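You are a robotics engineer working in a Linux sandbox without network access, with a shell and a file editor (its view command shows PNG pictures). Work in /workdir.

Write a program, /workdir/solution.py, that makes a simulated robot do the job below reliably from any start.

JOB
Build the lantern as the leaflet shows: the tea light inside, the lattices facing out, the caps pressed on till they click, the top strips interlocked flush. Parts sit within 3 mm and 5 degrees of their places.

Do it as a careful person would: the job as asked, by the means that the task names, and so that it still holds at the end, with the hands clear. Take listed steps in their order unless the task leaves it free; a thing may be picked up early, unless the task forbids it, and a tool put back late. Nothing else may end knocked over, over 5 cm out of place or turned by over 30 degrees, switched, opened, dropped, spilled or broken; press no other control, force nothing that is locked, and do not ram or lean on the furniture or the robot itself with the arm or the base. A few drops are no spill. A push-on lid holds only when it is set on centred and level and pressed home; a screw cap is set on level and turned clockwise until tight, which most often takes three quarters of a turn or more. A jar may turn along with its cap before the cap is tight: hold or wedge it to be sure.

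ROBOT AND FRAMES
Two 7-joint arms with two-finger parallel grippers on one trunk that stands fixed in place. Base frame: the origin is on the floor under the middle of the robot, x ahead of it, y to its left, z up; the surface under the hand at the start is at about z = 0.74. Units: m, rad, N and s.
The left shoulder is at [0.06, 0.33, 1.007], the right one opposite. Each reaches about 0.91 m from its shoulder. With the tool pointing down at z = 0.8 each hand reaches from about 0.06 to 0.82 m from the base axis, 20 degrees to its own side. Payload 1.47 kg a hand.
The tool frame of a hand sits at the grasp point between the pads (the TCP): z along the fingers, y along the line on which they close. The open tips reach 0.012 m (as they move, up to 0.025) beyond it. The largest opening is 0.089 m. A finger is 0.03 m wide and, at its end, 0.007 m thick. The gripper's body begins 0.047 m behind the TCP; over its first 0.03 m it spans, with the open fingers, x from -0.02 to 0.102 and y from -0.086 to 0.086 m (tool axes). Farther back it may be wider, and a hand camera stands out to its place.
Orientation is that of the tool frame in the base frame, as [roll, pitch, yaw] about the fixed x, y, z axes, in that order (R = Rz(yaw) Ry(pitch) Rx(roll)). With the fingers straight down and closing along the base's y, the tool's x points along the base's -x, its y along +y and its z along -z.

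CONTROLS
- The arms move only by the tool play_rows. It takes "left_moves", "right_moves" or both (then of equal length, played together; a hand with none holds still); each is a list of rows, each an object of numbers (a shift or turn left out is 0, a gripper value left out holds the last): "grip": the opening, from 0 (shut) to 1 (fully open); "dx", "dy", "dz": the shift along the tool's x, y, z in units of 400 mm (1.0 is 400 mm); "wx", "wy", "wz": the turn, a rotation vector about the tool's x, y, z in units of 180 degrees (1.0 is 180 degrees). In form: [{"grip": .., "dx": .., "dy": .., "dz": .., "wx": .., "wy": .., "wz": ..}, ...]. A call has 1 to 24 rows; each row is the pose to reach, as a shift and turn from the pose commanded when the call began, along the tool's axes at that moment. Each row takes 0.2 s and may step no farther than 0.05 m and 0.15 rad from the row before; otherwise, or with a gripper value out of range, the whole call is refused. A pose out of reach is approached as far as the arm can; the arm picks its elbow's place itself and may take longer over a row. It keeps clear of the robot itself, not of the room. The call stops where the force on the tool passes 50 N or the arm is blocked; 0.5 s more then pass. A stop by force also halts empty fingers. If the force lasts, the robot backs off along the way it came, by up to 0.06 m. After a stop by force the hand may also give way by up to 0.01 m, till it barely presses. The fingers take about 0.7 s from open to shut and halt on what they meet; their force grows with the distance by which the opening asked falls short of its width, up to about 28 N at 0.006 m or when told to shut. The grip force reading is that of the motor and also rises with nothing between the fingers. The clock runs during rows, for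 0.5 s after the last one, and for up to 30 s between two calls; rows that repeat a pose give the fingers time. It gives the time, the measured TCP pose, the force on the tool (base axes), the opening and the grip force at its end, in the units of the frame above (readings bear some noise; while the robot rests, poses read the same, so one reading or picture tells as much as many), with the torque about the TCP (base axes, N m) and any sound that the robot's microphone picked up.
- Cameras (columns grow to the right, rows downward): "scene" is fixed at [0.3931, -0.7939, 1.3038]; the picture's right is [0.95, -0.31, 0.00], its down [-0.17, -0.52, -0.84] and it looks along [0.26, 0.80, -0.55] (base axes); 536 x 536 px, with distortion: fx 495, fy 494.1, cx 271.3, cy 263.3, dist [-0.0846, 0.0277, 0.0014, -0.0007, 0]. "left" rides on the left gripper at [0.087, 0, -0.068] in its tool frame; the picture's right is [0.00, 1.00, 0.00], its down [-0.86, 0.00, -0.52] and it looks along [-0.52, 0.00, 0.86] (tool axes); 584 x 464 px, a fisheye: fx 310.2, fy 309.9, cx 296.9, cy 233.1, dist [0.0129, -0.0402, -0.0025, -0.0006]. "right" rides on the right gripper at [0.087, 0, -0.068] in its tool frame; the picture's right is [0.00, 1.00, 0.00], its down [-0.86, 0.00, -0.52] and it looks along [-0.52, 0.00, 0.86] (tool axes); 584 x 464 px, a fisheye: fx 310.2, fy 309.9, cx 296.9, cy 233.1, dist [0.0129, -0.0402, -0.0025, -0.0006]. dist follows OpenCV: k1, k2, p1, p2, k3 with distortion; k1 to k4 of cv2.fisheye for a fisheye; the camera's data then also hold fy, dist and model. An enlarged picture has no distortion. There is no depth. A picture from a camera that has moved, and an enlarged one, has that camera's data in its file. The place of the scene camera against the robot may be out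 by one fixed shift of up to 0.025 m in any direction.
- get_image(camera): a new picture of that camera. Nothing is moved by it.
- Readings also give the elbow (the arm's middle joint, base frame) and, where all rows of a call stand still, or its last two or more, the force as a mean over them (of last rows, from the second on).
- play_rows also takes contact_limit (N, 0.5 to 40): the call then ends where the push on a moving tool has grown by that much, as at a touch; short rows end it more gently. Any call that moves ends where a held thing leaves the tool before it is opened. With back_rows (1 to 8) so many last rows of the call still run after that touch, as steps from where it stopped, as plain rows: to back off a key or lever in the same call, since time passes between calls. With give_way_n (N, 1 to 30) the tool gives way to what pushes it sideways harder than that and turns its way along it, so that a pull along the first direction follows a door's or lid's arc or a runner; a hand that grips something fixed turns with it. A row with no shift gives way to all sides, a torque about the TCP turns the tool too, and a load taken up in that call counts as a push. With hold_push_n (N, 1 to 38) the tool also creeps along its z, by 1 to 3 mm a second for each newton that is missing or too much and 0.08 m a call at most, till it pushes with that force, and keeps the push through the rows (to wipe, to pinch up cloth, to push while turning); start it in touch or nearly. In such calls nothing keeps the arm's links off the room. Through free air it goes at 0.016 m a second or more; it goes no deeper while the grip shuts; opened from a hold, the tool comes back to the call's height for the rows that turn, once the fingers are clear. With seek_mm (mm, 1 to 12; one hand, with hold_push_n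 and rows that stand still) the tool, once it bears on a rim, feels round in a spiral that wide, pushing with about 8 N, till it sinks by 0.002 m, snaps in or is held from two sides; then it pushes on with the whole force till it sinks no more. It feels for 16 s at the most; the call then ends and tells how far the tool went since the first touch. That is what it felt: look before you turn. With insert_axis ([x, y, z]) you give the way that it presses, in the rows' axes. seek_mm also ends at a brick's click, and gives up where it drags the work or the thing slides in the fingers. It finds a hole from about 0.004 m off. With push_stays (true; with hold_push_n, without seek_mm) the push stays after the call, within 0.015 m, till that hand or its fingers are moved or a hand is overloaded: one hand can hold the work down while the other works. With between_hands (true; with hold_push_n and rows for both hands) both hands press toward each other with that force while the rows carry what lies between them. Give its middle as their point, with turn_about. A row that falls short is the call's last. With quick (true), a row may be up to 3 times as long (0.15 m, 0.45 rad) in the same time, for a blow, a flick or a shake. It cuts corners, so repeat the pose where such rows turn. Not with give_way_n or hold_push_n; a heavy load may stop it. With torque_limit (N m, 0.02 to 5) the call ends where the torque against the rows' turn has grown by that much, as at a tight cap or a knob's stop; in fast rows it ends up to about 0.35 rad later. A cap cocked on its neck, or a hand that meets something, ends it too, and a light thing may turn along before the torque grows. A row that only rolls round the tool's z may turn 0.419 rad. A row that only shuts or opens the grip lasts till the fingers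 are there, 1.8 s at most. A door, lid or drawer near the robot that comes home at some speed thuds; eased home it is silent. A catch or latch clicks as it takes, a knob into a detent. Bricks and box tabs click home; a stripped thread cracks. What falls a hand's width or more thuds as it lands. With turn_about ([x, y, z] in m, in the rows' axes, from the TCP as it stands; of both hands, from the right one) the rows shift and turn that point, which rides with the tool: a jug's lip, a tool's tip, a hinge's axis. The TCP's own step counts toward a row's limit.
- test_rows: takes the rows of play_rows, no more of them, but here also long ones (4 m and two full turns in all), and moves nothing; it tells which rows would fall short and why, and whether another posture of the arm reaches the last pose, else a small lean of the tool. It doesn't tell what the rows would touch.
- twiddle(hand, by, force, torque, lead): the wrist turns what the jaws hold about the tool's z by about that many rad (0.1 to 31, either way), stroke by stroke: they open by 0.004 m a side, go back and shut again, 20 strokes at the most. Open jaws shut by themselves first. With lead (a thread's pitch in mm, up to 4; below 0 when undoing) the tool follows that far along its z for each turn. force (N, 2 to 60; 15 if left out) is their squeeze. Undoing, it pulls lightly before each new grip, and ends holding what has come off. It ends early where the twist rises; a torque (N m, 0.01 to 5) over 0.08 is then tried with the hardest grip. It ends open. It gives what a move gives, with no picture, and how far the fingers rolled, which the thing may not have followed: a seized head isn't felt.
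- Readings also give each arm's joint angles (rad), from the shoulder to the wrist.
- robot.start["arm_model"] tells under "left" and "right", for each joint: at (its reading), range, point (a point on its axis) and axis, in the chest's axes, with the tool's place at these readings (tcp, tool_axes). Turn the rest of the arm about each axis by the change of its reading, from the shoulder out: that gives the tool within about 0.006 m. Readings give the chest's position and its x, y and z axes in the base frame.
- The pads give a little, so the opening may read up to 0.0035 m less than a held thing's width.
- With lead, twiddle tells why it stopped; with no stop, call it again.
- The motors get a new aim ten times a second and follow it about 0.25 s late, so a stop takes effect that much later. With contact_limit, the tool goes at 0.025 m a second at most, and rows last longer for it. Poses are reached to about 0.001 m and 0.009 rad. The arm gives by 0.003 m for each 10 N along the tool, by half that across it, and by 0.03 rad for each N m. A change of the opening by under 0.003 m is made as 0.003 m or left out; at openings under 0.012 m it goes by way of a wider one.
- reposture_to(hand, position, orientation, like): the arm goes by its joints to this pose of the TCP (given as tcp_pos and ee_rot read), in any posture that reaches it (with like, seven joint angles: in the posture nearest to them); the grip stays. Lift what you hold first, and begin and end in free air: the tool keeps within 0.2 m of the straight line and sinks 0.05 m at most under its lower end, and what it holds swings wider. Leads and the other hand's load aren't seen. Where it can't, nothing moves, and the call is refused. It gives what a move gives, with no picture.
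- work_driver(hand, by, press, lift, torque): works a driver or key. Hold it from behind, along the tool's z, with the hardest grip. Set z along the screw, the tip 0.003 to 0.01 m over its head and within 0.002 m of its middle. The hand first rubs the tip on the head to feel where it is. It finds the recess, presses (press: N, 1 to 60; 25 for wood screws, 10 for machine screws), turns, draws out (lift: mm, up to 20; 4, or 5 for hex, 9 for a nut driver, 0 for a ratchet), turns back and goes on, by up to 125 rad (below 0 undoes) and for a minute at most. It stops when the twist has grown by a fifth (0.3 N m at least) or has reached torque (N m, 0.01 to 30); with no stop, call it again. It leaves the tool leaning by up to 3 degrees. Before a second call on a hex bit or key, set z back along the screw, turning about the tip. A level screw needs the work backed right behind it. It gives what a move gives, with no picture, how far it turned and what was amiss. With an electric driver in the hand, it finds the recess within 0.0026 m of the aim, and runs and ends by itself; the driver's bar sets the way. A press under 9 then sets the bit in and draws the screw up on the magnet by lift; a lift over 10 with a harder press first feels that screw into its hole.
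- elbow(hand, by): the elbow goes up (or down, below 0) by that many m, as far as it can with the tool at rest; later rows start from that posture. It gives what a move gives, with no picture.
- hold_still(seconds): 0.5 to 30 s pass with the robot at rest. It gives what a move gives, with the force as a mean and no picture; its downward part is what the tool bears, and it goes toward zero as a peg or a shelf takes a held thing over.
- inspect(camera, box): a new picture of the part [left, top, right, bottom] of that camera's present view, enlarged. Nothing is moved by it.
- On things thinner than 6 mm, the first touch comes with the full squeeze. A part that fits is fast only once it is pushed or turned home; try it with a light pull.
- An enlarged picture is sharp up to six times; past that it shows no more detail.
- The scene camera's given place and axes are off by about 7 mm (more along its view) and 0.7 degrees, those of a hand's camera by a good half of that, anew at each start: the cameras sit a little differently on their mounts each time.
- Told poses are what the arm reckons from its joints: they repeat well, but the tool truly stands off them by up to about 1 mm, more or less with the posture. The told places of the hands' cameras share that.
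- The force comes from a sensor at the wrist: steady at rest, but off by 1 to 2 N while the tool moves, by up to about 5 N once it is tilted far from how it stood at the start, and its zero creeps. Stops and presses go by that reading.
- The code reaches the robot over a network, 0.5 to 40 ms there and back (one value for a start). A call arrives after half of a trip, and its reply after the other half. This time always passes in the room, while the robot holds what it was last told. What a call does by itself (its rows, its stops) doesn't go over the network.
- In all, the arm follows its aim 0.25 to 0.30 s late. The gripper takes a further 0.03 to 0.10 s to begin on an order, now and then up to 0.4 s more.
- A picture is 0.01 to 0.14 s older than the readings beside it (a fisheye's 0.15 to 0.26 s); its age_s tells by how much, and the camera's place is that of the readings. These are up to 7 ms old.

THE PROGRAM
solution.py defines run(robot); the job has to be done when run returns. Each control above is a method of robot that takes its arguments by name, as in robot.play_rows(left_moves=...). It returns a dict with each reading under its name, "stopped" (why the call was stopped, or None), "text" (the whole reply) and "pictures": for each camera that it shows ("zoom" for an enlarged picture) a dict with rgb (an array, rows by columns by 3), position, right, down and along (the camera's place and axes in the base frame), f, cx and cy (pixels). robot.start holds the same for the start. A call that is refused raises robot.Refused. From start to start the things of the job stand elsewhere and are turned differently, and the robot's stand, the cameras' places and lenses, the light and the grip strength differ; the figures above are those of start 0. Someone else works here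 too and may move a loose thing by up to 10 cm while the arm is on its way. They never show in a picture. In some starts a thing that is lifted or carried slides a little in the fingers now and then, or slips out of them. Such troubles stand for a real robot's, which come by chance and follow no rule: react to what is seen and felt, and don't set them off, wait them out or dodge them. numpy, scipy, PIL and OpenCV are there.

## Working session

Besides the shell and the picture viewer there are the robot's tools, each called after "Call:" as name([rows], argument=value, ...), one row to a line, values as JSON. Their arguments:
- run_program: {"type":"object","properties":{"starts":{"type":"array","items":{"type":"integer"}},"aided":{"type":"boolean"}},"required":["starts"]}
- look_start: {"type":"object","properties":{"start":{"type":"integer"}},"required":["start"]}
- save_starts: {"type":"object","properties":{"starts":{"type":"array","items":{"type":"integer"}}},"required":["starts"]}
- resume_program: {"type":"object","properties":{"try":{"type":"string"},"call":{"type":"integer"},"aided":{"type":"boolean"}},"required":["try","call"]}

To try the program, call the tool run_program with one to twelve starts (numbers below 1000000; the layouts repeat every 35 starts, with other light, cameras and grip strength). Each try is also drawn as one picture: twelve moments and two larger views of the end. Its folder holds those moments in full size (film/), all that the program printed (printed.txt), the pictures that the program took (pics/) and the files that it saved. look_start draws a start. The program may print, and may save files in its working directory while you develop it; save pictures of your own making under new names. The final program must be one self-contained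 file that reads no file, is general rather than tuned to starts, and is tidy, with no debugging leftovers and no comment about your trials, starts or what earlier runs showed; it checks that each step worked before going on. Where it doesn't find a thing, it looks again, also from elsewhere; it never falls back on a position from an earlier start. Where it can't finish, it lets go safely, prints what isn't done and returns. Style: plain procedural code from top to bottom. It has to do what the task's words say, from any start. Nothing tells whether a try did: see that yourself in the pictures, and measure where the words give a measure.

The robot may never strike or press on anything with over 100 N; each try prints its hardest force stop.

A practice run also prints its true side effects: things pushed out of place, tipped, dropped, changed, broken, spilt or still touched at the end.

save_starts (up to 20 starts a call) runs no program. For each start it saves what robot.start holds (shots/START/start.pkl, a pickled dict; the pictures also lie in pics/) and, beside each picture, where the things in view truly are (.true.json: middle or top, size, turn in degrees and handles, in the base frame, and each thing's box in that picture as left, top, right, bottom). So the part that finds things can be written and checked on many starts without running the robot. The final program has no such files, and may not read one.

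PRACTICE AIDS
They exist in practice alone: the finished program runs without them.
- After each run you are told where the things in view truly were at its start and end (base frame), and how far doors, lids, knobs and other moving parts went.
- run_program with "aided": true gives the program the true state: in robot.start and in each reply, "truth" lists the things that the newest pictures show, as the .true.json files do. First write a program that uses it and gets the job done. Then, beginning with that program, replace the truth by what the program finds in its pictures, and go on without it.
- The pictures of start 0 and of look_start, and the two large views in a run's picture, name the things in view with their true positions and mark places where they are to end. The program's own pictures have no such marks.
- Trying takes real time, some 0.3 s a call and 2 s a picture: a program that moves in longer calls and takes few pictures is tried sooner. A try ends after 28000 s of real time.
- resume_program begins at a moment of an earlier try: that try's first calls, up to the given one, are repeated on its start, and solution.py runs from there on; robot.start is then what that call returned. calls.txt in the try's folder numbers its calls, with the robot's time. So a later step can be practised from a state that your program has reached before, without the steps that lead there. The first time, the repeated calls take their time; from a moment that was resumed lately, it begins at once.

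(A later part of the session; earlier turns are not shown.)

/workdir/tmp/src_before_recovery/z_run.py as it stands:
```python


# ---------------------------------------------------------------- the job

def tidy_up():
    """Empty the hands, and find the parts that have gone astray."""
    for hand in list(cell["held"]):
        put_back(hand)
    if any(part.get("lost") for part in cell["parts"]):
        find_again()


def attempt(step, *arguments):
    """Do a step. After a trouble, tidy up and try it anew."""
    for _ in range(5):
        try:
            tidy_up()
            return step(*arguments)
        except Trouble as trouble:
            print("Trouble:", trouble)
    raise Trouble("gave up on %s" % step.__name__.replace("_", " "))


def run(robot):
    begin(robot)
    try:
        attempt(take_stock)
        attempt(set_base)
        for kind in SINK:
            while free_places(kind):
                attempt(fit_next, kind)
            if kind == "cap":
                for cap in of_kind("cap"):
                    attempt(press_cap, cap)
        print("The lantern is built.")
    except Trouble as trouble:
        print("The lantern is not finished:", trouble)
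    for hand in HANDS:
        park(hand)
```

```bash
cd /workdir; for s in 40 46 52; do echo "=== $s"; awk '/^! dropped panel/{f=1} f' runs/029_start$s/trace.txt | grep -E "^(found|aside|drag |tip up|Trouble|  ground)" | cut -c1-100 | head -16; done; echo; awk '/^! dropped panel/{f=1} f' runs/029_start40/trace.txt | grep -E "^(found|drag |tip up|  lead)" | sed -n 1,60p | cut -c1-70 | paste - - -; tail -5 runs/029_start50/trace.txt | cut -c1-200; tail -3 runs/029_start50/printed.txt | cut -c1-300
```

```text
=== 40
Trouble: the panel is not in the fingers
found panel 0.99 [0.7025, -0.0986, 0.7593] [-0.06  0.98  0.2 ] True
found cap 1.0 [0.7923, -0.126, 0.7492] [ 0. -0.  1.] False
aside upper strip right 0.0 [ 0.62 -0.19] [0.44 0.21] [0. 0. 1.]
aside upper strip right 0.0 [ 0.7  -0.25] [ 0.46 -0.23] [0. 0. 1.]
drag panel right 0.07 15 [ 0.73 -0.15] [ 0.71 -0.22] -22
found panel 0.97 [0.7191, -0.1309, 0.7556] [-0.01  0.98  0.18] False
drag panel right 0.07 9 [ 0.73 -0.19] [ 0.71 -0.22] -9
found panel 0.97 [0.7145, -0.137, 0.7537] [-0.    0.99  0.17] True
drag panel right 0.07 6 [ 0.72 -0.2 ] [ 0.71 -0.22] -6
found panel 0.97 [0.7144, -0.1432, 0.7534] [-0.01  0.99  0.16] True
drag panel right 0.07 5 [ 0.72 -0.2 ] [ 0.71 -0.22] -6
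found panel 0.96 [0.7139, -0.1485, 0.7528] [-0.    0.99  0.16] False
drag panel right 0.07 5 [ 0.72 -0.21] [ 0.71 -0.22] -6
found panel 0.97 [0.7128, -0.1531, 0.7527] [-0.01  0.99  0.15] False
drag panel right 0.07 3 [ 0.72 -0.21] [ 0.71 -0.22] -6
=== 46
Trouble: the panel is not in the fingers
found panel 0.97 [0.7259, 0.3532, 0.7543] [ 0.02 -0.99  0.15] True
drag panel left 0.07 35 [0.79 0.37] [0.66 0.52] 78
found panel 1.0 [0.6946, 0.4546, 0.7442] [-0. -1.  0.] False
drag panel left 0.07 8 [0.72 0.51] [0.67 0.52] 24
found panel 1.0 [0.6737, 0.4592, 0.7442] [-0. -1.  0.] False
drag panel left 0.07 5 [0.69 0.52] [0.67 0.52] 14
found panel 1.0 [0.6644, 0.4588, 0.7442] [ 0. -1.  0.] False
tip up left [0.67 0.39] 0.124
  ground -0.0044901877797352
found panel 1.0 [0.6649, 0.4585, 0.7442] [ 0. -1.  0.] False
tip up left [0.67 0.39] 0.124
  ground -0.004590187779735189
found panel 1.0 [0.6645, 0.4577, 0.7442] [ 0. -1.  0.] False
tip up left [0.67 0.39] 0.124
  ground -0.004590187779735189
=== 52
Trouble: the panel is not in the fingers
found panel 0.94 [0.7201, 0.3917, 0.7541] [ 0.01 -0.98  0.17] False
drag panel left 0.07 36 [0.78 0.4 ] [0.74 0.38] 75
found panel 1.0 [0.7427, 0.2805, 0.744] [-0. -1.  0.] False
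drag panel left 0.07 17 [0.73 0.22] [0.67 0.19] 10
found panel 1.0 [0.6748, 0.2516, 0.744] [ 0. -1.  0.] False
tip up left [0.67 0.32] 0.124
  ground -0.004369349157457014
found panel 0.96 [0.6732, 0.3488, 0.7616] [-0.02  1.    0.01] True
drag panel left 0.07 33 [0.67 0.41] [0.66 0.31] 1
found panel 1.0 [0.7101, 0.2541, 0.744] [-0.  1.  0.] False
drag panel left 0.07 11 [0.73 0.31] [0.67 0.31] 20
found panel 1.0 [0.706, 0.2465, 0.744] [0. 1. 0.] False
drag panel left 0.07 10 [0.68 0.19] [0.66 0.19] 21
found panel 1.0 [0.7045, 0.2458, 0.744] [-0.  1.  0.] False
drag panel left 0.07 11 [0.73 0.3 ] [0.67 0.31] 23

found panel 0.99 [0.7025, -0.0986, 0.7593] [-0.06  0.98  0.2 ] True	found cap 1.0 [0.7923, -0.126, 0.7492] [ 0. -0.  1.] False	drag panel right 0.07 15 [ 0.73 -0.15] [ 0.71 -0.22] -22
  lead 0 0.3 [-0.1  0.1 -0.3] 0.0	  lead 0 1.9 [ 0.4  0.4 -1.9] 1.3	  lead 0 3.2 [ 0.9  0.9 -3.2] 2.6
  lead 0 6.0 [ 1.1  1.2 -6. ] 3.5	  lead 1 4.4 [-0.3  1.  -4.4] 3.8	  lead 2 3.4 [-0.8  0.7 -3.4] 4.4
  lead 2 5.1 [ 0.8  1.7 -5.1] 5.3	  lead 3 4.6 [-0.2  0.6 -4.6] 5.8	  lead 4 4.8 [ 0.1 -2.  -4.8] 6.4
  lead 5 4.3 [-0.1 -1.5 -4.3] 7.0	  lead 6 5.0 [ 1.1 -1.4 -5. ] 7.6	  lead 7 4.4 [ 0.5 -1.5 -4.4] 8.1
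  lead 8 3.2 [-0.7 -0.7 -3.2] 8.8	  lead 8 4.7 [ 0.  -0.1 -4.7] 9.7	  lead 9 2.2 [ 0.3  0.  -2.2] 10.3
  lead 9 0.8 [ 0.1  0.5 -0.8] 11.5	  lead 9 2.5 [ 0.3  0.2 -2.5] 12.8	  lead 9 4.3 [ 0.  -0.5 -4.3] 13.9
  lead 10 3.6 [-0.1  0.6 -3.6] 14.6	  lead 10 4.1 [ 0.   0.7 -4.1] 15.4	  lead 11 5.1 [-0.1 -1.2 -5.1] 16.2
  lead 12 4.6 [-0.5 -0.7 -4.6] 16.6	  lead 13 5.3 [ 0.  -0.7 -5.3] 17.2	found panel 0.97 [0.7191, -0.1309, 0.7556] [-0.01  0.98  0.18] False
drag panel right 0.07 9 [ 0.73 -0.19] [ 0.71 -0.22] -9	  lead 0 0.9 [ 0.1  0.2 -0.9] 0.0	  lead 0 2.1 [ 0.3  0.2 -2.1] 1.3
  lead 0 3.9 [ 0.8  0.3 -3.9] 2.5	  lead 0 5.4 [ 1.8  0.9 -5.4] 3.3	  lead 1 5.1 [ 0.6 -1.6 -5.1] 3.7
  lead 2 3.8 [ 0.1 -1.3 -3.8] 4.2	  lead 2 4.9 [ 0.3 -1.3 -4.9] 5.0	  lead 3 4.3 [ 0.2 -1.9 -4.3] 5.5
  lead 4 4.3 [-0.5 -1.4 -4.3] 6.2	  lead 5 5.1 [-0.3 -1.5 -5.1] 6.9	  lead 6 4.7 [-0.4 -1.4 -4.7] 7.3
  lead 7 4.1 [-0.7 -0.2 -4.1] 7.9	found panel 0.97 [0.7145, -0.137, 0.7537] [-0.    0.99  0.17] True	drag panel right 0.07 6 [ 0.72 -0.2 ] [ 0.71 -0.22] -6
  lead 0 0.7 [ 0.2 -0.2 -0.7] 0.0	  lead 0 1.9 [ 0.5 -0.7 -1.9] 1.3	  lead 0 4.8 [ 2.2  0.3 -4.8] 2.6
  lead 1 3.5 [-0.2 -1.3 -3.5] 3.1	  lead 1 4.8 [ 0.7 -1.2 -4.8] 4.0	  lead 2 5.3 [-0.1 -2.  -5.3] 4.6
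  lead 3 4.8 [ 1.  -1.1 -4.8] 5.0	  lead 4 5.0 [ 0.  -1.8 -5. ] 5.5	found panel 0.97 [0.7144, -0.1432, 0.7534] [-0.01  0.99  0.16] True
drag panel right 0.07 5 [ 0.72 -0.2 ] [ 0.71 -0.22] -6	  lead 0 0.9 [ 0.1  0.5 -0.9] 0.0	  lead 0 2.0 [-0.1  0.2 -2. ] 1.3
  lead 0 5.0 [ 1.8  0.9 -5. ] 2.6	  lead 1 3.8 [ 0.7 -1.1 -3.8] 3.1	  lead 1 4.6 [ 0.4 -0.5 -4.6] 3.8
  lead 2 4.8 [ 0.6 -1.7 -4.8] 4.4	  lead 3 4.6 [-1.4 -1.1 -4.6] 5.0	found panel 0.96 [0.7139, -0.1485, 0.7528] [-0.    0.99  0.16] False
    #83 cap m=0.99 [-0.  0.  0.  0.  0. -0.]
    #84 cap m=0.99 [-0.  0.  0.  0.  0. -0.]
    #85 cap m=0.99 [-0.  0.  0.  0.  0. -0.]
    #86 cap m=0.99 [-0.  0.  0.  0.  0. -0.]
found cap 0.99 [0.3667, -0.1154, 0.7504] [-0.88 -0.48  0.  ] False
324 Trouble: the frame is not in the fingers
457 ! dropped cap 5 18 [ 0.36 -0.08  0.99]
457 Trouble: the cap is not in the fingers
```

```bash
cd /workdir && wc -l src/*.py && ls runs | tail -20 && cat src/l_right.py
```

```text
    74 src/a_geom.py
   140 src/b_shapes.py
   171 src/c_fit.py
    97 src/d_arm.py
    73 src/e_map.py
   105 src/f_find.py
   173 src/g_move.py
   238 src/h_look.py
   182 src/i_plan.py
   479 src/j_work.py
   297 src/k_lost.py
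   257 src/l_right.py
    71 src/z_run.py
  2357 total
024_start50
024_start51
024_start52
024_start55
025_start50
026_start50
027_start50
028_start50
029_start37
029_start38
029_start39
029_start40
029_start42
029_start46
029_start48
029_start49
029_start50
029_start51
029_start52
029_start55


# ---------------------------------------------------------------- putting a fallen part right

SLIDE_CELLS, SLIDE_TURNS = 3, 12
TIPPING = np.linspace(0, 94, 25) * DEG


def other_rests(kind):
    """The sides, other than its foot, from which a fallen part can be stood up."""
    if kind.endswith("strip"):
        return [turn((0, angle, 0)) for angle in (np.pi / 2, -np.pi / 2)]
    count = 8 if kind in ROUND else 4
    return [turn((np.pi / 2, 0, 0)) @ turn(UP * 2 * np.pi * k / count) for k in range(count)]


def lies_flat(part):
    """Whether this is a panel that lies flat on the table."""
    return part["kind"] == "panel" and corners(solid(part))[:, 2].max() < cell["table"] + 0.0095


def holds(part):
    """The grasps for which the fingers have room where the part lies; more room costs less."""
    choices = any_grasps(part["kind"])
    picks = part["pose"] @ np.array([grasp["closing"] for grasp in choices])
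    others, found = obstacles(part), []
    for k in np.flatnonzero((picks[:, 2, 2] < -0.45) & above_table(picks, choices[0]["thickness"])):
        clear = gaps([picks[k], backed_off(picks[k])], gripper_boxes(choices[k]["width"]), others[1:]).min()
        if clear > 1.5 * MM:
            found.append(dict(choices[k], cost=choices[k]["cost"] + 60 * max(0.005 - clear, 0)))
    return found


def stand_up(part, others):
    """A plan for standing the part up where it is, or None."""
    targets = [resting(part["kind"], turn(UP * yaw), part["pose"][:2, 3]) for yaw in np.arange(8) * np.pi / 4]
    return plan(part, targets, HOVER, others, any_grasps(part["kind"]))


def plan_righting(part, onward):
    """How to put a part down so that onward(part) can take it on, or so that it can be stood up next; or None."""
    kind = part["kind"]
    chosen = plan_aside(part, standing(kind), onward=onward) if upright(part) else None
    choices = [] if chosen else holds(part)
    if choices:
        chosen = plan_aside(part, standing(kind), onward=onward, choices=choices)
    if choices and not chosen and not near_rest(part, other_rests(kind)):
        chosen = plan_aside(part, other_rests(kind), onward=stand_up, choices=choices)
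    return chosen


def near_rest(part, rests):
    """Whether the part lies in one of the rests, and could be stood up from there."""
    return max(rest[2] @ part["pose"][2, :3] for rest in rests) > 0.9 and stand_up(part, obstacles(part)) is not None


def slide_state(kind, start, T):
    """The cell of the search below that stands for the pose T."""
    at = np.round((apply(T, middle_of(kind))[:2] - MAP_CORNER) / (SLIDE_CELLS * MAP_STEP)).astype(int)
    return (*np.clip(at, 0, np.array(MAP_SIZE) // SLIDE_CELLS - 1), round(yaw_of(T @ inverse(start)) / np.pi * SLIDE_TURNS) % SLIDE_TURNS)


def slide_search(kind, start, firm, movable=()):
    """The cheapest ways for sliding a part from the start to every place and turn, keeping off the firm boxes and, where
    that is no great detour, off the movable ones. Returns each cell's cost (as a length) and the cell before it."""
    tall = [B for B in firm if corners([B])[:, 2].max() > cell["table"] + 0.03]
    burden = ~cell["area"] + 1.0 * ground_cells(firm, 0) + 3.0 * ground_cells(tall, 0) + 0.1 * ground_cells(movable, 0.002)
    burden += 0.01 * ground_cells(firm, 0.008) + 0.002 * ground_cells(tall, 0.03)
    middle, reach, layers = apply(start, middle_of(kind)), 55, []
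    for k in range(SLIDE_TURNS):
        there = level(*(MAP_CORNER + reach * MAP_STEP), 0, k * np.pi / SLIDE_TURNS) @ shifted(start, -middle)
        footprint = ground_cells(placed(there, SHAPES[kind]["boxes"]), -0.001)[:2 * reach + 1, :2 * reach + 1]
        layers.append(cv2.filter2D(burden, -1, footprint.astype(float))[::SLIDE_CELLS, ::SLIDE_CELLS])
    prices = SLIDE_CELLS * MAP_STEP * (1 + 0.5 * np.dstack(layers))
    prices[[0, -1]] = prices[:, [0, -1]] = 1000
    cells = np.arange(prices.size).reshape(prices.shape)
    steps = [((1, 0, 0), 1), ((0, 1, 0), 1), ((1, 1, 0), 1.4), ((1, -1, 0), 1.4), ((0, 0, 1), 3)]
    ends = np.array([np.roll(cells, step, (0, 1, 2)).ravel() for step, _ in steps])
    lengths = np.array([length for _, length in steps])[:, None] * (prices.ravel() + prices.ravel()[ends]) / 2
    graph = sparse.csr_matrix((lengths.ravel(), (np.tile(cells.ravel(), len(steps)), ends.ravel())))
    costs, before = csgraph.dijkstra(graph, False, cells[slide_state(kind, start, start)], return_predecessors=True)
    return costs.reshape(prices.shape), before


def slide_way(kind, start, goal, costs, before):
    """The moves on the table (base frame), in small steps, that take a part from the start to the goal."""
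    chain = [np.ravel_multi_index(slide_state(kind, start, goal), costs.shape)]
    while before[chain[-1]] >= 0:
        chain.append(before[chain[-1]])
    stops = np.transpose(np.unravel_index(chain[::-1], costs.shape)) * np.r_[[SLIDE_CELLS * MAP_STEP] * 2, np.pi / SLIDE_TURNS]
    first, last = (np.r_[apply(T, middle_of(kind))[:2], yaw_of(T @ inverse(start))] for T in (start, goal))
    stops = np.array([first, *(stops[1:-1] + (*MAP_CORNER, 0)), last])
    stops[:, 2] = np.unwrap(stops[:, 2], period=np.pi)
    stops = np.array([stops[0], *ndimage.gaussian_filter1d(stops, 1, axis=0, mode="nearest")[1:-1], stops[-1]])
    along = np.r_[0, np.cumsum(np.linalg.norm(np.diff(stops, axis=0) * (1, 1, 0.08), axis=1) + 1e-6)]
    even = np.linspace(0, along[-1], int(along[-1] / 0.007) + 2)
    return np.array([level(x, y, 0, yaw) @ level(-first[0], -first[1], 0) for x, y, yaw in zip(*(np.interp(even, along, v) for v in stops.T))])


def press_spots(part):
    """Where the finger tips may press on a part to drag it, with their costs. A propped panel is best taken low, so that
    its prop stays; a steep one can only be taken by its top."""
    kind, T = part["kind"], part["pose"]
    if kind == "frame":
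        return [(0, apply(T, point * MM)) for point, _, _ in grip_spots(kind)]
    middle = apply(T, middle_of(kind))
    if kind != "panel" or abs(T[2, 1]) > np.cos(2 * DEG):
        return [(0, middle)]
    downhill = unit(T[:3, 1] * T[2, 1] - UP)
    if abs(T[2, 1]) < np.cos(25 * DEG):
        return [(0, apply(T, 0.95 * np.sign(T[2, :3]) * (abs(T[2, :3]) > 0.2) * (0.0485, 0, 0.062) + middle_of(kind)))]
    return [(0.2, middle), (0, middle + 0.025 * downhill)]


def plan_drag(part, way):
    """The longest stretch of the way along which a hand can drag the part: that stretch, the hand, its poses and its
    opening; or None. Spread fingers keep a panel from turning as it likes."""
    others = obstacles(part)[1:]
    for count, width in itertools.product((36, 24, 14, 8, 4), (0.07, 0.035) * (part["kind"] == "panel") + (0.0,)):
        options = []
        for (cost, spot), lean, yaw in itertools.product(press_spots(part), (0.0, 0.3, 0.6), np.arange(12) * np.pi / 6):
            aside = np.array([-np.sin(yaw), np.cos(yaw), 0]) * width / 2
            tops = [spot[2] + 0.2 - min(ray_hits(spot + s * aside + UP * 0.2, -UP, *B) for B in solid(part)) for s in (-1, 1)]
            if np.isfinite(tops).all():
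                options.append((cost + lean + 50 * abs(tops[0] - tops[1]), way[:count] @ tips_on(np.r_[spot[:2], max(tops)], yaw, lean, width)))
        found = first_workable(options, width, others)
        if found:
            return (way[:count], *found, width)
    return None


def lead(hand, poses, ways, unloaded):
    """Go through the poses while pushing with some 7 N, at each along its way. Returns the number of the last one reached."""
    done, depth, slack = 0, 0.0, 0
    while done < len(poses) - 1 and slack < 15:
        force = unloaded - cell["reading"][hand + "_contact_force"]
        push = dot(force, ways[done])
        print("  lead", done, round(push, 1), force, round(depth * 1000, 1))
        if np.linalg.norm(force - push * ways[done]) > 10:
            break
        depth += np.clip((7 - push) / 4000, -0.003, 0.0013)
        done, slack = (done + 1, 0) if push > 4 else (done, slack + 1)
        if play(hand, [shifted(poses[done], depth * ways[done])]):
            break
    return done


def drag(part, way, hand, poses, width):
    """Press the finger tips on the part and take it along the way; then see where it and those that it touched are."""
    print("drag", part["kind"], hand, width, len(way), part["pose"][:2, 3], (way[-1] @ part["pose"])[:2, 3], round(yaw_of(way[-1]) / DEG))
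    touched = [other for other in cell["parts"] if other is not part and other["kind"] in SMALL + ("frame",) and "seat" not in other
               and gaps(way @ part["pose"], SHAPES[part["kind"]]["boxes"], solid(other)).min() < 0.003]
    travel(hand, shifted(poses[0], UP * 0.03), width)
    unloaded = steady_force(hand)
    if feel(hand, -UP * 0.04, 3, 0.003):
        poses = shifted(poses, UP * (cell["command"][hand] - poses[0])[2, 3])
        part["pose"] = way[lead(hand, poses, [-UP] * len(poses), unloaded)] @ part["pose"]
    nudge(hand, pose(UP * BACK_OFF))
    for moved in [part] + touched:
        examine(moved)


def drag_clear(part):
    """Drag the part to where it has more room."""
    kind, start, others = part["kind"], part["pose"], obstacles(part)[1:]
    search = slide_search(kind, start, others)
    lying = shifted(start, -np.r_[apply(start, middle_of(kind))[:2], corners(solid(part))[:, 2].min()])
    for margin in (0.026, 0.008):
        goals = free_spots(placed(lying, SHAPES[kind]["boxes"]), np.arange(4) * np.pi / 4, others, margin) @ lying
        costs = [search[0][slide_state(kind, start, goal)] + 0.1 * k / len(goals) for k, goal in enumerate(goals)]
        for k in [k for k in np.argsort(costs) if np.linalg.norm((goals[k] - start)[:2, 3]) > 0.025][:5]:
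            found = plan_drag(part, slide_way(kind, start, goals[k], *search))
            if found:
                return drag(part, *found)
    raise Trouble("the fingers get no hold of the %s" % kind)


def tipping(foot, length, angle):
    """The middle of the free edge of a panel that is tipped up by the angle, and the way along the panel to there.
    The foot's origin is where the table meets the wall that holds the other edge, and its x points away from that wall."""
    along = foot[:3, :3] @ (np.cos(angle), 0, np.sin(angle))
    return apply(foot, 0.003 * np.array([np.sin(angle), 0, abs(np.cos(angle))])) + length * along, along


def tipping_places(flat, costs):
    """The places at the racks' sides where a panel that lies flat like that might be tipped up, the handiest first:
    the foot, the panel's length from there, its pose lying there, and whether it lies there already."""
    found = []
    for (rack, half), k in itertools.product(cell["racks"], range(4)):
        out, wide = half[k % 2], half[1 - k % 2]
        for aside, quarter in itertools.product(np.linspace(0.018 - wide, wide - 0.018, int(wide / 0.007) - 2), range(4)):
            foot = rack @ level(0, 0, 0, k * np.pi / 2) @ pose((out, aside * (wide > 0.03), -half[2]))
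            length, angle = 0.097 if quarter % 2 else 0.124, wrap(yaw_of(foot) + quarter * np.pi / 2 - np.arctan2(*flat[1::-1, 2]))
            lying = resting("panel", turn(UP * angle) @ flat[:3, :3], apply(foot, (length / 2 + 0.007, 0, 0))[:2])
            off = np.linalg.norm(apply(lying, middle_of("panel")) - apply(flat, middle_of("panel"))) + 0.06 * abs(angle)
            if abs(angle) <= np.pi / 2:
                cost = (off if off < 0.022 else 0.1 + costs[slide_state("panel", flat, lying)]) + 0.5 * (length < 0.1)
                found.append((cost, foot, length, lying, off < 0.022))
    return [place[1:] for place in sorted(found, key=lambda place: place[0])]


def raise_panel(panel, onward):
    """Do one move towards tipping a fallen panel up at a rack's side: clear its way, drag it there, or tip it."""
    flat, boxes = laid("panel", panel["pose"], np.array([0, np.copysign(1, panel["pose"][2, 1]), 0])), SHAPES["panel"]["boxes"]
    movable = [part for part in cell["parts"] if part["kind"] in SMALL + ("frame",) and "seat" not in part
               and (lies_flat(panel) or gaps([flat], boxes, solid(part))[0] > 0)]
    others, tries = obstacles(panel, *movable), 0
    search = slide_search("panel", flat, others[1:], [B for part in movable for B in solid(part)])
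    for foot, length, lying, there in tipping_places(flat, search[0]):
        half_width, there = 50 if length > 0.1 else 63, there and lies_flat(panel)
        sweep = placed(foot, [box(7, length / MM + 8, -half_width, half_width, 0, length / MM)])
        if gaps([np.eye(4)], sweep, others[1:])[0] < (0 if there else 0.004) or not on_table(corners(sweep), 0.002).all():
            continue
        behind = apply(inverse(foot) @ (flat if there else lying), corners(boxes))[:, 0].max() + 0.006
        edges = [apply(foot, (behind, 0, 0.003))] + [tipping(foot, length, angle)[0] for angle in TIPPING]
        tipper = first_workable([(0, np.array([tips_on(edge + 0.015 * foot[:3, 0], yaw_of(foot) + side, 0) for edge in edges]))
                                 for side in (0, np.pi)], 0.004, others[1:])
        stood = foot @ pose((0.003, 0, 0), turn((0, -np.pi / 2, 0))) @ pose((-0.007, 0, -0.003)) @ inverse(foot) @ lying
        if not tipper or not (onward if length > 0.1 else stand_up)(dict(panel, pose=head_up(stood)), others):
            continue
        way = slide_way("panel", flat, lying, *search)
        needed = sweep + placed(foot, [box(0, behind / MM + 35, -15, 15, 0, 30)]) + [B for T in way[::3] @ flat for B in placed(T, boxes)]
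        blocking = [part for part in movable if gaps([np.eye(4)], solid(part), needed)[0] < 0.002]
        if blocking:
            chosen = plan_aside(blocking[0], standing(blocking[0]["kind"]), placed(np.eye(4), needed, 0.015))
            if chosen:
                return set_aside(blocking[0], chosen)
        elif there:
            return tip_up(panel, foot, length, tipper[0], tipper[1][0], stood)
        else:
            found = plan_drag(panel, way)
            if found:
                return drag(panel, *found)
        tries += 1
        if tries == 12:
            break
    return drag_clear(panel)


def tip_up(panel, foot, length, hand, start, stood):
    """Push the panel against the wall by its other edge, and lead that edge up until the panel stands by the wall."""
    print("tip up", hand, foot[:2, 3], length)
    travel(hand, shifted(start, UP * 0.03), 0)
    unloaded = steady_force(hand)
    feel(hand, -UP * 0.04, 2, 0.002)
    ground = tool(hand)[2, 3]
    print("  ground", ground - start[2, 3])
    if ground < start[2, 3]:
        for _ in range(2):
            nudge(hand, pose(UP * (ground + 0.0023 - tool(hand)[2, 3])))
        if feel(hand, -0.045 * foot[:3, 0], 6, 0.002):
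            edges, ways = map(np.array, zip(*(tipping(foot, length, angle) for angle in TIPPING)))
            if lead(hand, [shifted(cell["command"][hand], edge - edges[0]) for edge in edges], -ways, unloaded) == len(edges) - 1:
                panel["pose"] = stood
    for rise in (0.005, BACK_OFF):
        nudge(hand, pose(UP * rise))
    examine(panel)
```

```bash
cd /workdir && cat src/k_lost.py src/z_run.py
```

```text
# ---------------------------------------------------------------- finding a part that has gone astray

COLOUR_LOW, COLOUR_STEP, COLOUR_BINS = np.array([-0.3, -1.0, -2.4]), np.array([0.04, 0.04, 0.2]), (40, 40, 20)
VOXEL = 4 * MM
OTHER_STRIP = {"lower strip": "upper strip", "upper strip": "lower strip"}
STRIP_OVER = pose(UP * 16 * MM, turn((np.pi, 0, 0)))


def sight_lines(picture):
    """The directions in which every second pixel looks."""
    rows, columns = np.indices(picture["rgb"].shape[:2])[:, ::2, ::2]
    offsets = np.dstack([columns - picture["cx"], rows - picture["cy"]])
    angles = np.linspace(0, 1.2, 200)
    radii = pixels(picture, np.c_[np.sin(angles), 0 * angles, np.cos(angles)])[:, 0] - picture["cx"]
    angle = np.interp(np.linalg.norm(offsets, axis=2), radii, angles)
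    return np.dstack([unit(offsets) * np.sin(angle)[..., None], np.cos(angle)]) @ picture["camera"][:3, :3].T


def expected_view(picture):
    """What every second pixel should show, by all that is known: its distance, and a mask for each name of a thing."""
    eye, rays = picture["camera"][:3, 3], sight_lines(picture)
    depth = (cell["table"] - eye[2]) / np.minimum(rays[..., 2], -0.01)
    labels = on_table(eye + depth[..., None] * rays, 0).astype(int)
    things = [(k, [B]) for k, B in enumerate(cell["fixtures"])] + [("hand", placed(np.eye(4), picture["screens"], 0.004))]
    things += [(part["kind"].split()[-1], solid(part)) for part in cell["parts"] if not part.get("lost")]
    names = ["beyond", "table"] + list({name: None for name, _ in things})
    for name, boxes in things:
        for T, half in boxes:
            way = T[:3, 3] - eye
            cone = rays @ way > np.sqrt(way @ way - half @ half) if way @ way > half @ half else np.ones_like(depth, bool)
            hits = ray_hits(eye, rays[cone], T, half)
            labels[cone] = np.where(hits < depth[cone], names.index(name), labels[cone])
            depth[cone] = np.minimum(hits, depth[cone])
    return depth, {name: labels == k for k, name in enumerate(names) if name != "hand"}


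def colour_bins(picture):
    bins = np.clip((tints(picture)[::2, ::2, [0, 2, 3]] - COLOUR_LOW) / COLOUR_STEP, 0, np.array(COLOUR_BINS) - 1)
    return np.ravel_multi_index(np.moveaxis(bins.astype(int), -1, 0), COLOUR_BINS)


def learn_colours(pictures):
    """For each name of a thing, how common each colour is on it."""
    counts = {}
    for picture in pictures:
        bins = colour_bins(picture)
        for name, mask in expected_view(picture)[1].items():
            counts[name] = counts.get(name, 0) + np.bincount(bins[ndimage.binary_erosion(mask)], minlength=np.prod(COLOUR_BINS))
    return {name: ndimage.gaussian_filter(count.reshape(COLOUR_BINS) / max(count.sum(), 1), (0.8, 0.8, 1.6)).ravel()
            for name, count in counts.items()}


def evidence(kind, pictures, points):
    """For points in space, from 1 if all pictures show this kind's colours there in place of the expected ones, to -1."""
    own = cell["colours"][kind.split()[-1]] + 5e-5
    total, count = np.zeros(points.shape[:-1]), np.zeros(points.shape[:-1])
    for picture in pictures:
        (depth, masks), bins = expected_view(picture), colour_bins(picture)
        votes, counted = np.zeros(depth.shape), np.zeros(depth.shape)
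        for name, mask in masks.items():
            usual = (cell["colours"][name] + cell["backdrop"].get(name, cell["colours"][name])) / 2
            vote = np.clip(np.log(own[bins] / (usual[bins] + 2e-5)) / 2.5, -1, 1)
            inner = ndimage.binary_erosion(mask, iterations=2)
            votes += np.where(inner, vote, np.minimum(vote, 0.2)) * mask
            counted += mask * (0.3 if name == "beyond" else 1.0)
        local = apply(inverse(picture["camera"]), points)
        uv = pixels(picture, local)
        shown = inside(picture, uv) & (local[..., 2] > 0.45 * np.linalg.norm(local, axis=-1))
        column, row = np.round(uv[shown] / 2).astype(int).T
        distance = np.linalg.norm(local[shown], axis=1)
        weight = counted[row, column] * (distance < depth[row, column]) * (0.3 / distance) ** 2
        total[shown] += weight * votes[row, column] * np.where(votes[row, column] < 0, 2, 1)
        count[shown] += weight
    return np.maximum((total - 0.2) / (count + 0.5), -1)


def grid(low, high, step):
    return np.stack(np.meshgrid(*(np.arange(a, b, step) for a, b in zip(low, high)), indexing="ij"), axis=-1)


def middle_of(kind):
    points = corners(SHAPES[kind]["boxes"])
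    return (points.min(axis=0) + points.max(axis=0)) / 2


def size_of(kind):
    """How far a part reaches from its middle."""
    return np.linalg.norm(corners(SHAPES[kind]["boxes"]) - middle_of(kind), axis=1).max()


def body_points(kind, count=120):
    """Points spread through a part's solid, about its middle."""
    boxes, random = SHAPES[kind]["boxes"], np.random.default_rng(0)
    volumes = np.array([half.prod() for _, half in boxes])
    chosen = random.choice(len(boxes), count, p=volumes / volumes.sum())
    return np.array([apply(boxes[k][0], boxes[k][1] * np.sin(random.uniform(-2, 2, 3))) for k in chosen]) - middle_of(kind)


def likely_spots(part, pictures):
    """The middles of the lumps of this part's colours that nothing accounts for, the likeliest first."""
    ground = map_points(cell["table"])[cell["area"]]
    points = grid(ground.min(axis=0) + UP * 0.003, ground.max(axis=0) + UP * 0.21, 1.5 * VOXEL)
    signs = evidence(part["kind"], pictures, points) * on_table(points, 0)
    labels, count = ndimage.label(signs > 0.25, np.ones((3, 3, 3)))
    index = np.arange(count) + 1
    spots = points[0, 0, 0] + 1.5 * VOXEL * np.reshape(ndimage.center_of_mass(signs, labels, index), (-1, 3))
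    worth = np.sqrt(ndimage.sum(signs - 0.2, labels, index)) / (0.3 + np.linalg.norm(spots[:, :2] - part["pose"][:2, 3], axis=1))
    print("  spots", spots[np.argsort(-worth)[:3]].round(3).tolist(), np.sort(worth)[::-1][:3])
    return spots[np.argsort(-worth)]


def likely_poses(kind, pictures, spot):
    """How well a part can fill what the pictures show near the spot, and the poses that do so: all different, the best first."""
    body, random = body_points(kind), np.random.default_rng(0)
    size = size_of(kind)
    step = min(VOXEL, size / 10)
    points = grid(spot - 1.5 * size - 0.02, spot + 1.5 * size + 0.02, step)
    signs = np.where(points[..., 2] < cell["table"], -1, evidence(kind, pictures, points))

    def filling(middles, turns):
        at = (middles[:, None] + body @ turns.transpose(0, 2, 1) - points[0, 0, 0]) / step
        return ndimage.map_coordinates(signs, np.moveaxis(at, -1, 0), order=1, cval=-1).mean(axis=1)

    chance = np.maximum(ndimage.gaussian_filter(signs, 1).ravel(), 0) ** 2 + 1e-9
    middles = random.choice(points.reshape(-1, 3), 6000, p=chance / chance.sum())
    turns = Rotation.from_quat(random.normal(size=(6000, 4))).as_matrix()
    scores = filling(middles, turns)
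    for count, scale in ((1500, 0.25), (600, 0.15), (400, 0.08), (300, 0.04)):
        best = np.argsort(-scores)[:count]
        middles, turns, scores = middles[best], turns[best], scores[best]
        for _ in range(15):
            moved = middles + 0.6 * scale * size * random.normal(size=(count, 3))
            turned = turn(scale * random.normal(size=(count, 3))) @ turns
            new = filling(moved, turned)
            better = new > scores
            middles[better], turns[better], scores[better] = moved[better], turned[better], new[better]
    poses = []
    for k in np.argsort(-scores):
        T = pose(middles[k] - turns[k] @ middle_of(kind), turns[k])
        if scores[k] > scores.max() - 0.4 * max(scores.max(), 0.3) and all(np.linalg.norm(T[:3, 2] - other[:3, 2]) > 0.35 for other in poses):
            poses.append(T)
    print("  filling", scores.max().round(2), len(poses))
    return scores.max(), poses[:40]


def turned_over(kind, T):
    """Poses that fill nearly the same room as T."""
    quarters = {"post": [(0, 0, 1), (2, 0, 0)], "panel": [(0, 1, 0)], "frame": [(2, 0, 0)]}.get(kind, [(2, 0, 0)])
    quarters += [(1, 0, 0), (-1, 0, 0)] * kind.endswith("strip")
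    return [T @ pose(middle_of(kind), turn(np.array(quarter) * np.pi / 2)) @ pose(-middle_of(kind)) for quarter in quarters]


def fit_views(part, guess, pictures, search, level_only=False):
    """Fit a part that may lie in any way to several pictures in turn. Returns its pose and mean match."""
    kind, T, matches = part["kind"], guess, []
    swing = np.clip(0.12 / size_of(kind), 2, 8)
    spread = np.array([2, 2, 0.8, 0.15, 0.15, swing] if level_only else [2, 2, 2, swing, swing, 0.01 if kind in ROUND else swing])
    for scale, picture in itertools.product((1, 0.4), pictures):
        pivot = pose(apply(T, middle_of(kind)), None if level_only else T[:3, :3])
        T, match = fit_shape(picture, SHAPES[kind], T, scale * spread, screens_for(picture, part), pivot, search and scale == 1)
        matches.append(match)
    return T, np.mean(sorted(matches[len(pictures):])[-3:])


def best_pose(part, guesses, pictures):
    """The pose that matches the pictures best, from among the guesses, their look-alikes and the rests near them; with its
    match. A pose that sinks into the table or floats counts for less, and one that lies squarely for more."""
    kind, others = part["kind"], obstacles(part)

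    def worth(fit):
        T, match = fit
        sunk = cell["table"] - corners(placed(T, SHAPES[kind]["boxes"]))[:, 2].min()
        afloat = gaps([T], SHAPES[kind]["boxes"], others)[0]
        return match - 40 * max(sunk - 0.003, afloat - 0.004, 0) + 0.05 * (settled(kind, T) is not T)

    fits = sorted((fit_views(part, T, pictures, False) for T in guesses), key=worth, reverse=True)
    fits += [fit_views(part, T, pictures, True) for T in [T for T, _ in fits[:3]] + guesses[:2]]
    fits += [fit_views(part, T, pictures, True) for T in turned_over(kind, max(fits, key=worth)[0])]
    rests = [nearest_rest(kind, T) for T, _ in sorted(fits, key=worth, reverse=True)[:3]]
    rests += [laid(kind, guesses[0], UP), nearest_rest(kind, guesses[0])]
    fits += [fit_views(part, T, pictures, True, True) for T in rests]
    print("  fits", np.sort([worth(fit) for fit in fits])[::-1][:8], np.array([worth(fit) for fit in fits[-5:]]))
    return max(fits, key=worth)


def resting(kind, rotation, at=(0, 0)):
    """The pose of a part that rests on the table, turned like that, with its middle over that place."""
    lowest = (corners(SHAPES[kind]["boxes"]) @ rotation[2]).min()
    return pose(np.r_[at - (rotation @ middle_of(kind))[:2], cell["table"] - lowest], rotation)


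def laid(kind, T, up):
    """The pose of a part at T that is let down on the table with this direction of its own upward."""
    up = T[:3, :3] @ up
    return resting(kind, turn(unit(np.cross(up, UP)) * np.arccos(np.clip(up[2], -1, 1))) @ T[:3, :3], apply(T, middle_of(kind))[:2])


def nearest_rest(kind, T):
    ups = np.array([UP, unit(T[2, :3] * (1, 1, 0))]) if kind in ROUND else np.r_[np.eye(3), -np.eye(3)]
    return laid(kind, T, ups[np.argmax(ups @ T[2, :3])])


def settled(kind, T):
    """T, made exact if the part lies squarely on the table."""
    exact, points = nearest_rest(kind, T), corners(SHAPES[kind]["boxes"])
    return exact if np.linalg.norm(apply(exact, points) - apply(T, points), axis=1).max() < 2.7 * MM else T


def head_up(T):
    """A panel is alike at both ends: the one of its two poses that has the top end higher."""
    return T @ pose(2 * middle_of("panel"), turn((0, np.pi, 0))) if T[2, 2] < 0 else T


def upright(part):
    return part["pose"][2, 2] > np.cos(0.3 * DEG)


def examine(part, surveyed=()):
    """Look from all sides at where the part should be, and find how it lies there. Returns whether it is there."""
    kind, close = part["kind"], []
    spot = apply(part["pose"], middle_of(kind))
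    part["lost"] = False
    try:
        for way in np.arange(4) * np.pi / 2 + cell["surveys"]:
            hand = view_from(spot, 0.2 + 0.6 * size_of(kind), (0.6 * np.cos(way), 0.6 * np.sin(way), -1))
            close.append(look(hand, corners([(pose(spot), np.array([1, 1, 0.3]) * (size_of(kind) + 0.035))])))
    except Trouble as trouble:
        print("Trouble:", trouble)
    part["lost"] = True
    if len(close) < 2:
        return False
    T, match = best_pose(part, likely_poses(kind, close + list(surveyed), spot)[1], close)
    for picture in close:
        trace(picture, SHAPES[kind], screens_for(picture, part), T, T, match, None)
    if match < 0.7:
        return False
    if kind == "panel":
        T = head_up(T)
    if kind.endswith("strip") and T[2, 2] < -0.5:
        part["kind"], T = OTHER_STRIP[kind], T @ STRIP_OVER
    part.pop("notches", None)
    part.update(lost=False, pose=settled(kind, T))
    if kind == "post":
        tell_grooves(part, close)
    if kind == "panel":
        tell_lattice(part, showing(part, surveyed) or close)
    print("found", part["kind"], round(match, 2), apply(part["pose"], middle_of(kind)).round(4).tolist(), part["pose"][2, :3], part["pose"] is T)
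    return True


def ground_cells(boxes, margin):
    """The map's cells under the boxes."""
    cells = np.zeros(MAP_SIZE, np.uint8)
    for B in boxes:
        at = np.round((corners(placed(np.eye(4), [B], margin))[:, :2] - MAP_CORNER) / MAP_STEP).astype(np.int32)
        cv2.fillConvexPoly(cells, cv2.convexHull(at[:, ::-1].copy()), 1)
    return cells > 0


def find_lantern(pictures):
    """Find the base anew by its footprint."""
    base, occupied = the_base(), occupancy(pictures, cell["table"] + 7 * MM) * cell["area"]
    loose = [B for part in cell["parts"] if not part.get("lost") and "seat" not in part for B in solid(part)]
    occupied[ground_cells(cell["fixtures"] + loose, 4 * MM) & (occupied > -0.5)] = 0
    T = take_footprint(occupied, "base", 0.55)
    if T is None:
        raise Trouble("the base is not to be found")
    turned = yaw_of(inverse(base["pose"]) @ T)
    move_lantern(T @ level(0, 0, 0, wrap(turned, np.pi / 2) - turned))
    base["lost"] = False


def find_part(part, pictures):
    """Look closely at the places where the survey's pictures show something like the part."""
    found = [likely_poses(part["kind"], pictures, spot) for spot in likely_spots(part, pictures)[:4]]
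    for _, poses in sorted(found, key=lambda guess: -guess[0]):
        part["pose"] = poses[0]
        if examine(part, pictures):
            return
    raise Trouble("the %s is not to be found" % part["kind"])


def find_again():
    """Survey the table anew for the parts that are not where they were."""
    pictures = survey()
    for part in cell["parts"]:
        points = apply(part["pose"], body_points(part["kind"]) + middle_of(part["kind"]))[None]
        bare = np.array([from_above(picture, tints(picture)[..., 1], points, -1)[0] for picture in pictures]) > 0.03
        if "seat" not in part and (bare.sum(axis=0) >= 2).mean() > 0.4:
            part["lost"] = True
    if the_base().get("lost"):
        find_lantern(pictures)
    cell["backdrop"] = learn_colours(pictures)
    for part in [part for part in cell["parts"] if part.get("lost")]:
        find_part(part, pictures)


# ---------------------------------------------------------------- the job

def empty_hand(hand):
    """Put the held part back; where there is no way there, lower it onto whatever is below."""
    part = cell["held"][hand]
    try:
        put_back(hand)
    except Trouble:
        if hand in cell["held"]:
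            feel(hand, -UP * (tool(hand)[2, 3] - cell["table"]), 4)
            let_go(hand)
        part["lost"] = True


def tidy_up():
    """Empty the hands, and find the parts that have gone astray."""
    for hand in list(cell["held"]):
        empty_hand(hand)
    if any(part.get("lost") for part in cell["parts"]):
        find_again()


def attempt(step, *arguments):
    """Do a step. After a trouble, tidy up and try it anew."""
    for _ in range(5):
        try:
            tidy_up()
            return step(*arguments)
        except Trouble as trouble:
            print("Trouble:", trouble)
    raise Trouble("gave up on %s" % step.__name__.replace("_", " "))


def build():
    attempt(take_stock)
    attempt(set_base)
    for kind in SINK:
        for _ in range(25):
            if free_places(kind):
                attempt(fit_next, kind)
        if free_places(kind):
            raise Trouble("not every %s got to its place" % kind)
        if kind == "cap":
            for cap in of_kind("cap"):
                attempt(press_cap, cap)


def withdraw(hand):
    """Leave the hand empty and well clear of the table."""
    try:
        if hand in cell["held"]:
            empty_hand(hand)
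        park(hand)
    except Trouble as trouble:
        print("Trouble:", trouble)
        nudge(hand, pose(UP * max(0.0, 1.05 - tool(hand)[2, 3])))


def run(robot):
    begin(robot)
    try:
        build()
        print("The lantern is built.")
    except Trouble as trouble:
        print("The lantern is not finished:", trouble)
        print("Not fitted:", ", ".join(kind for kind in SINK if free_places(kind)) or "nothing")
        print("Caps not pressed home:", 4 - sum(cap.get("clicked", False) for cap in of_kind("cap")))
    for hand in HANDS:
        withdraw(hand)
```

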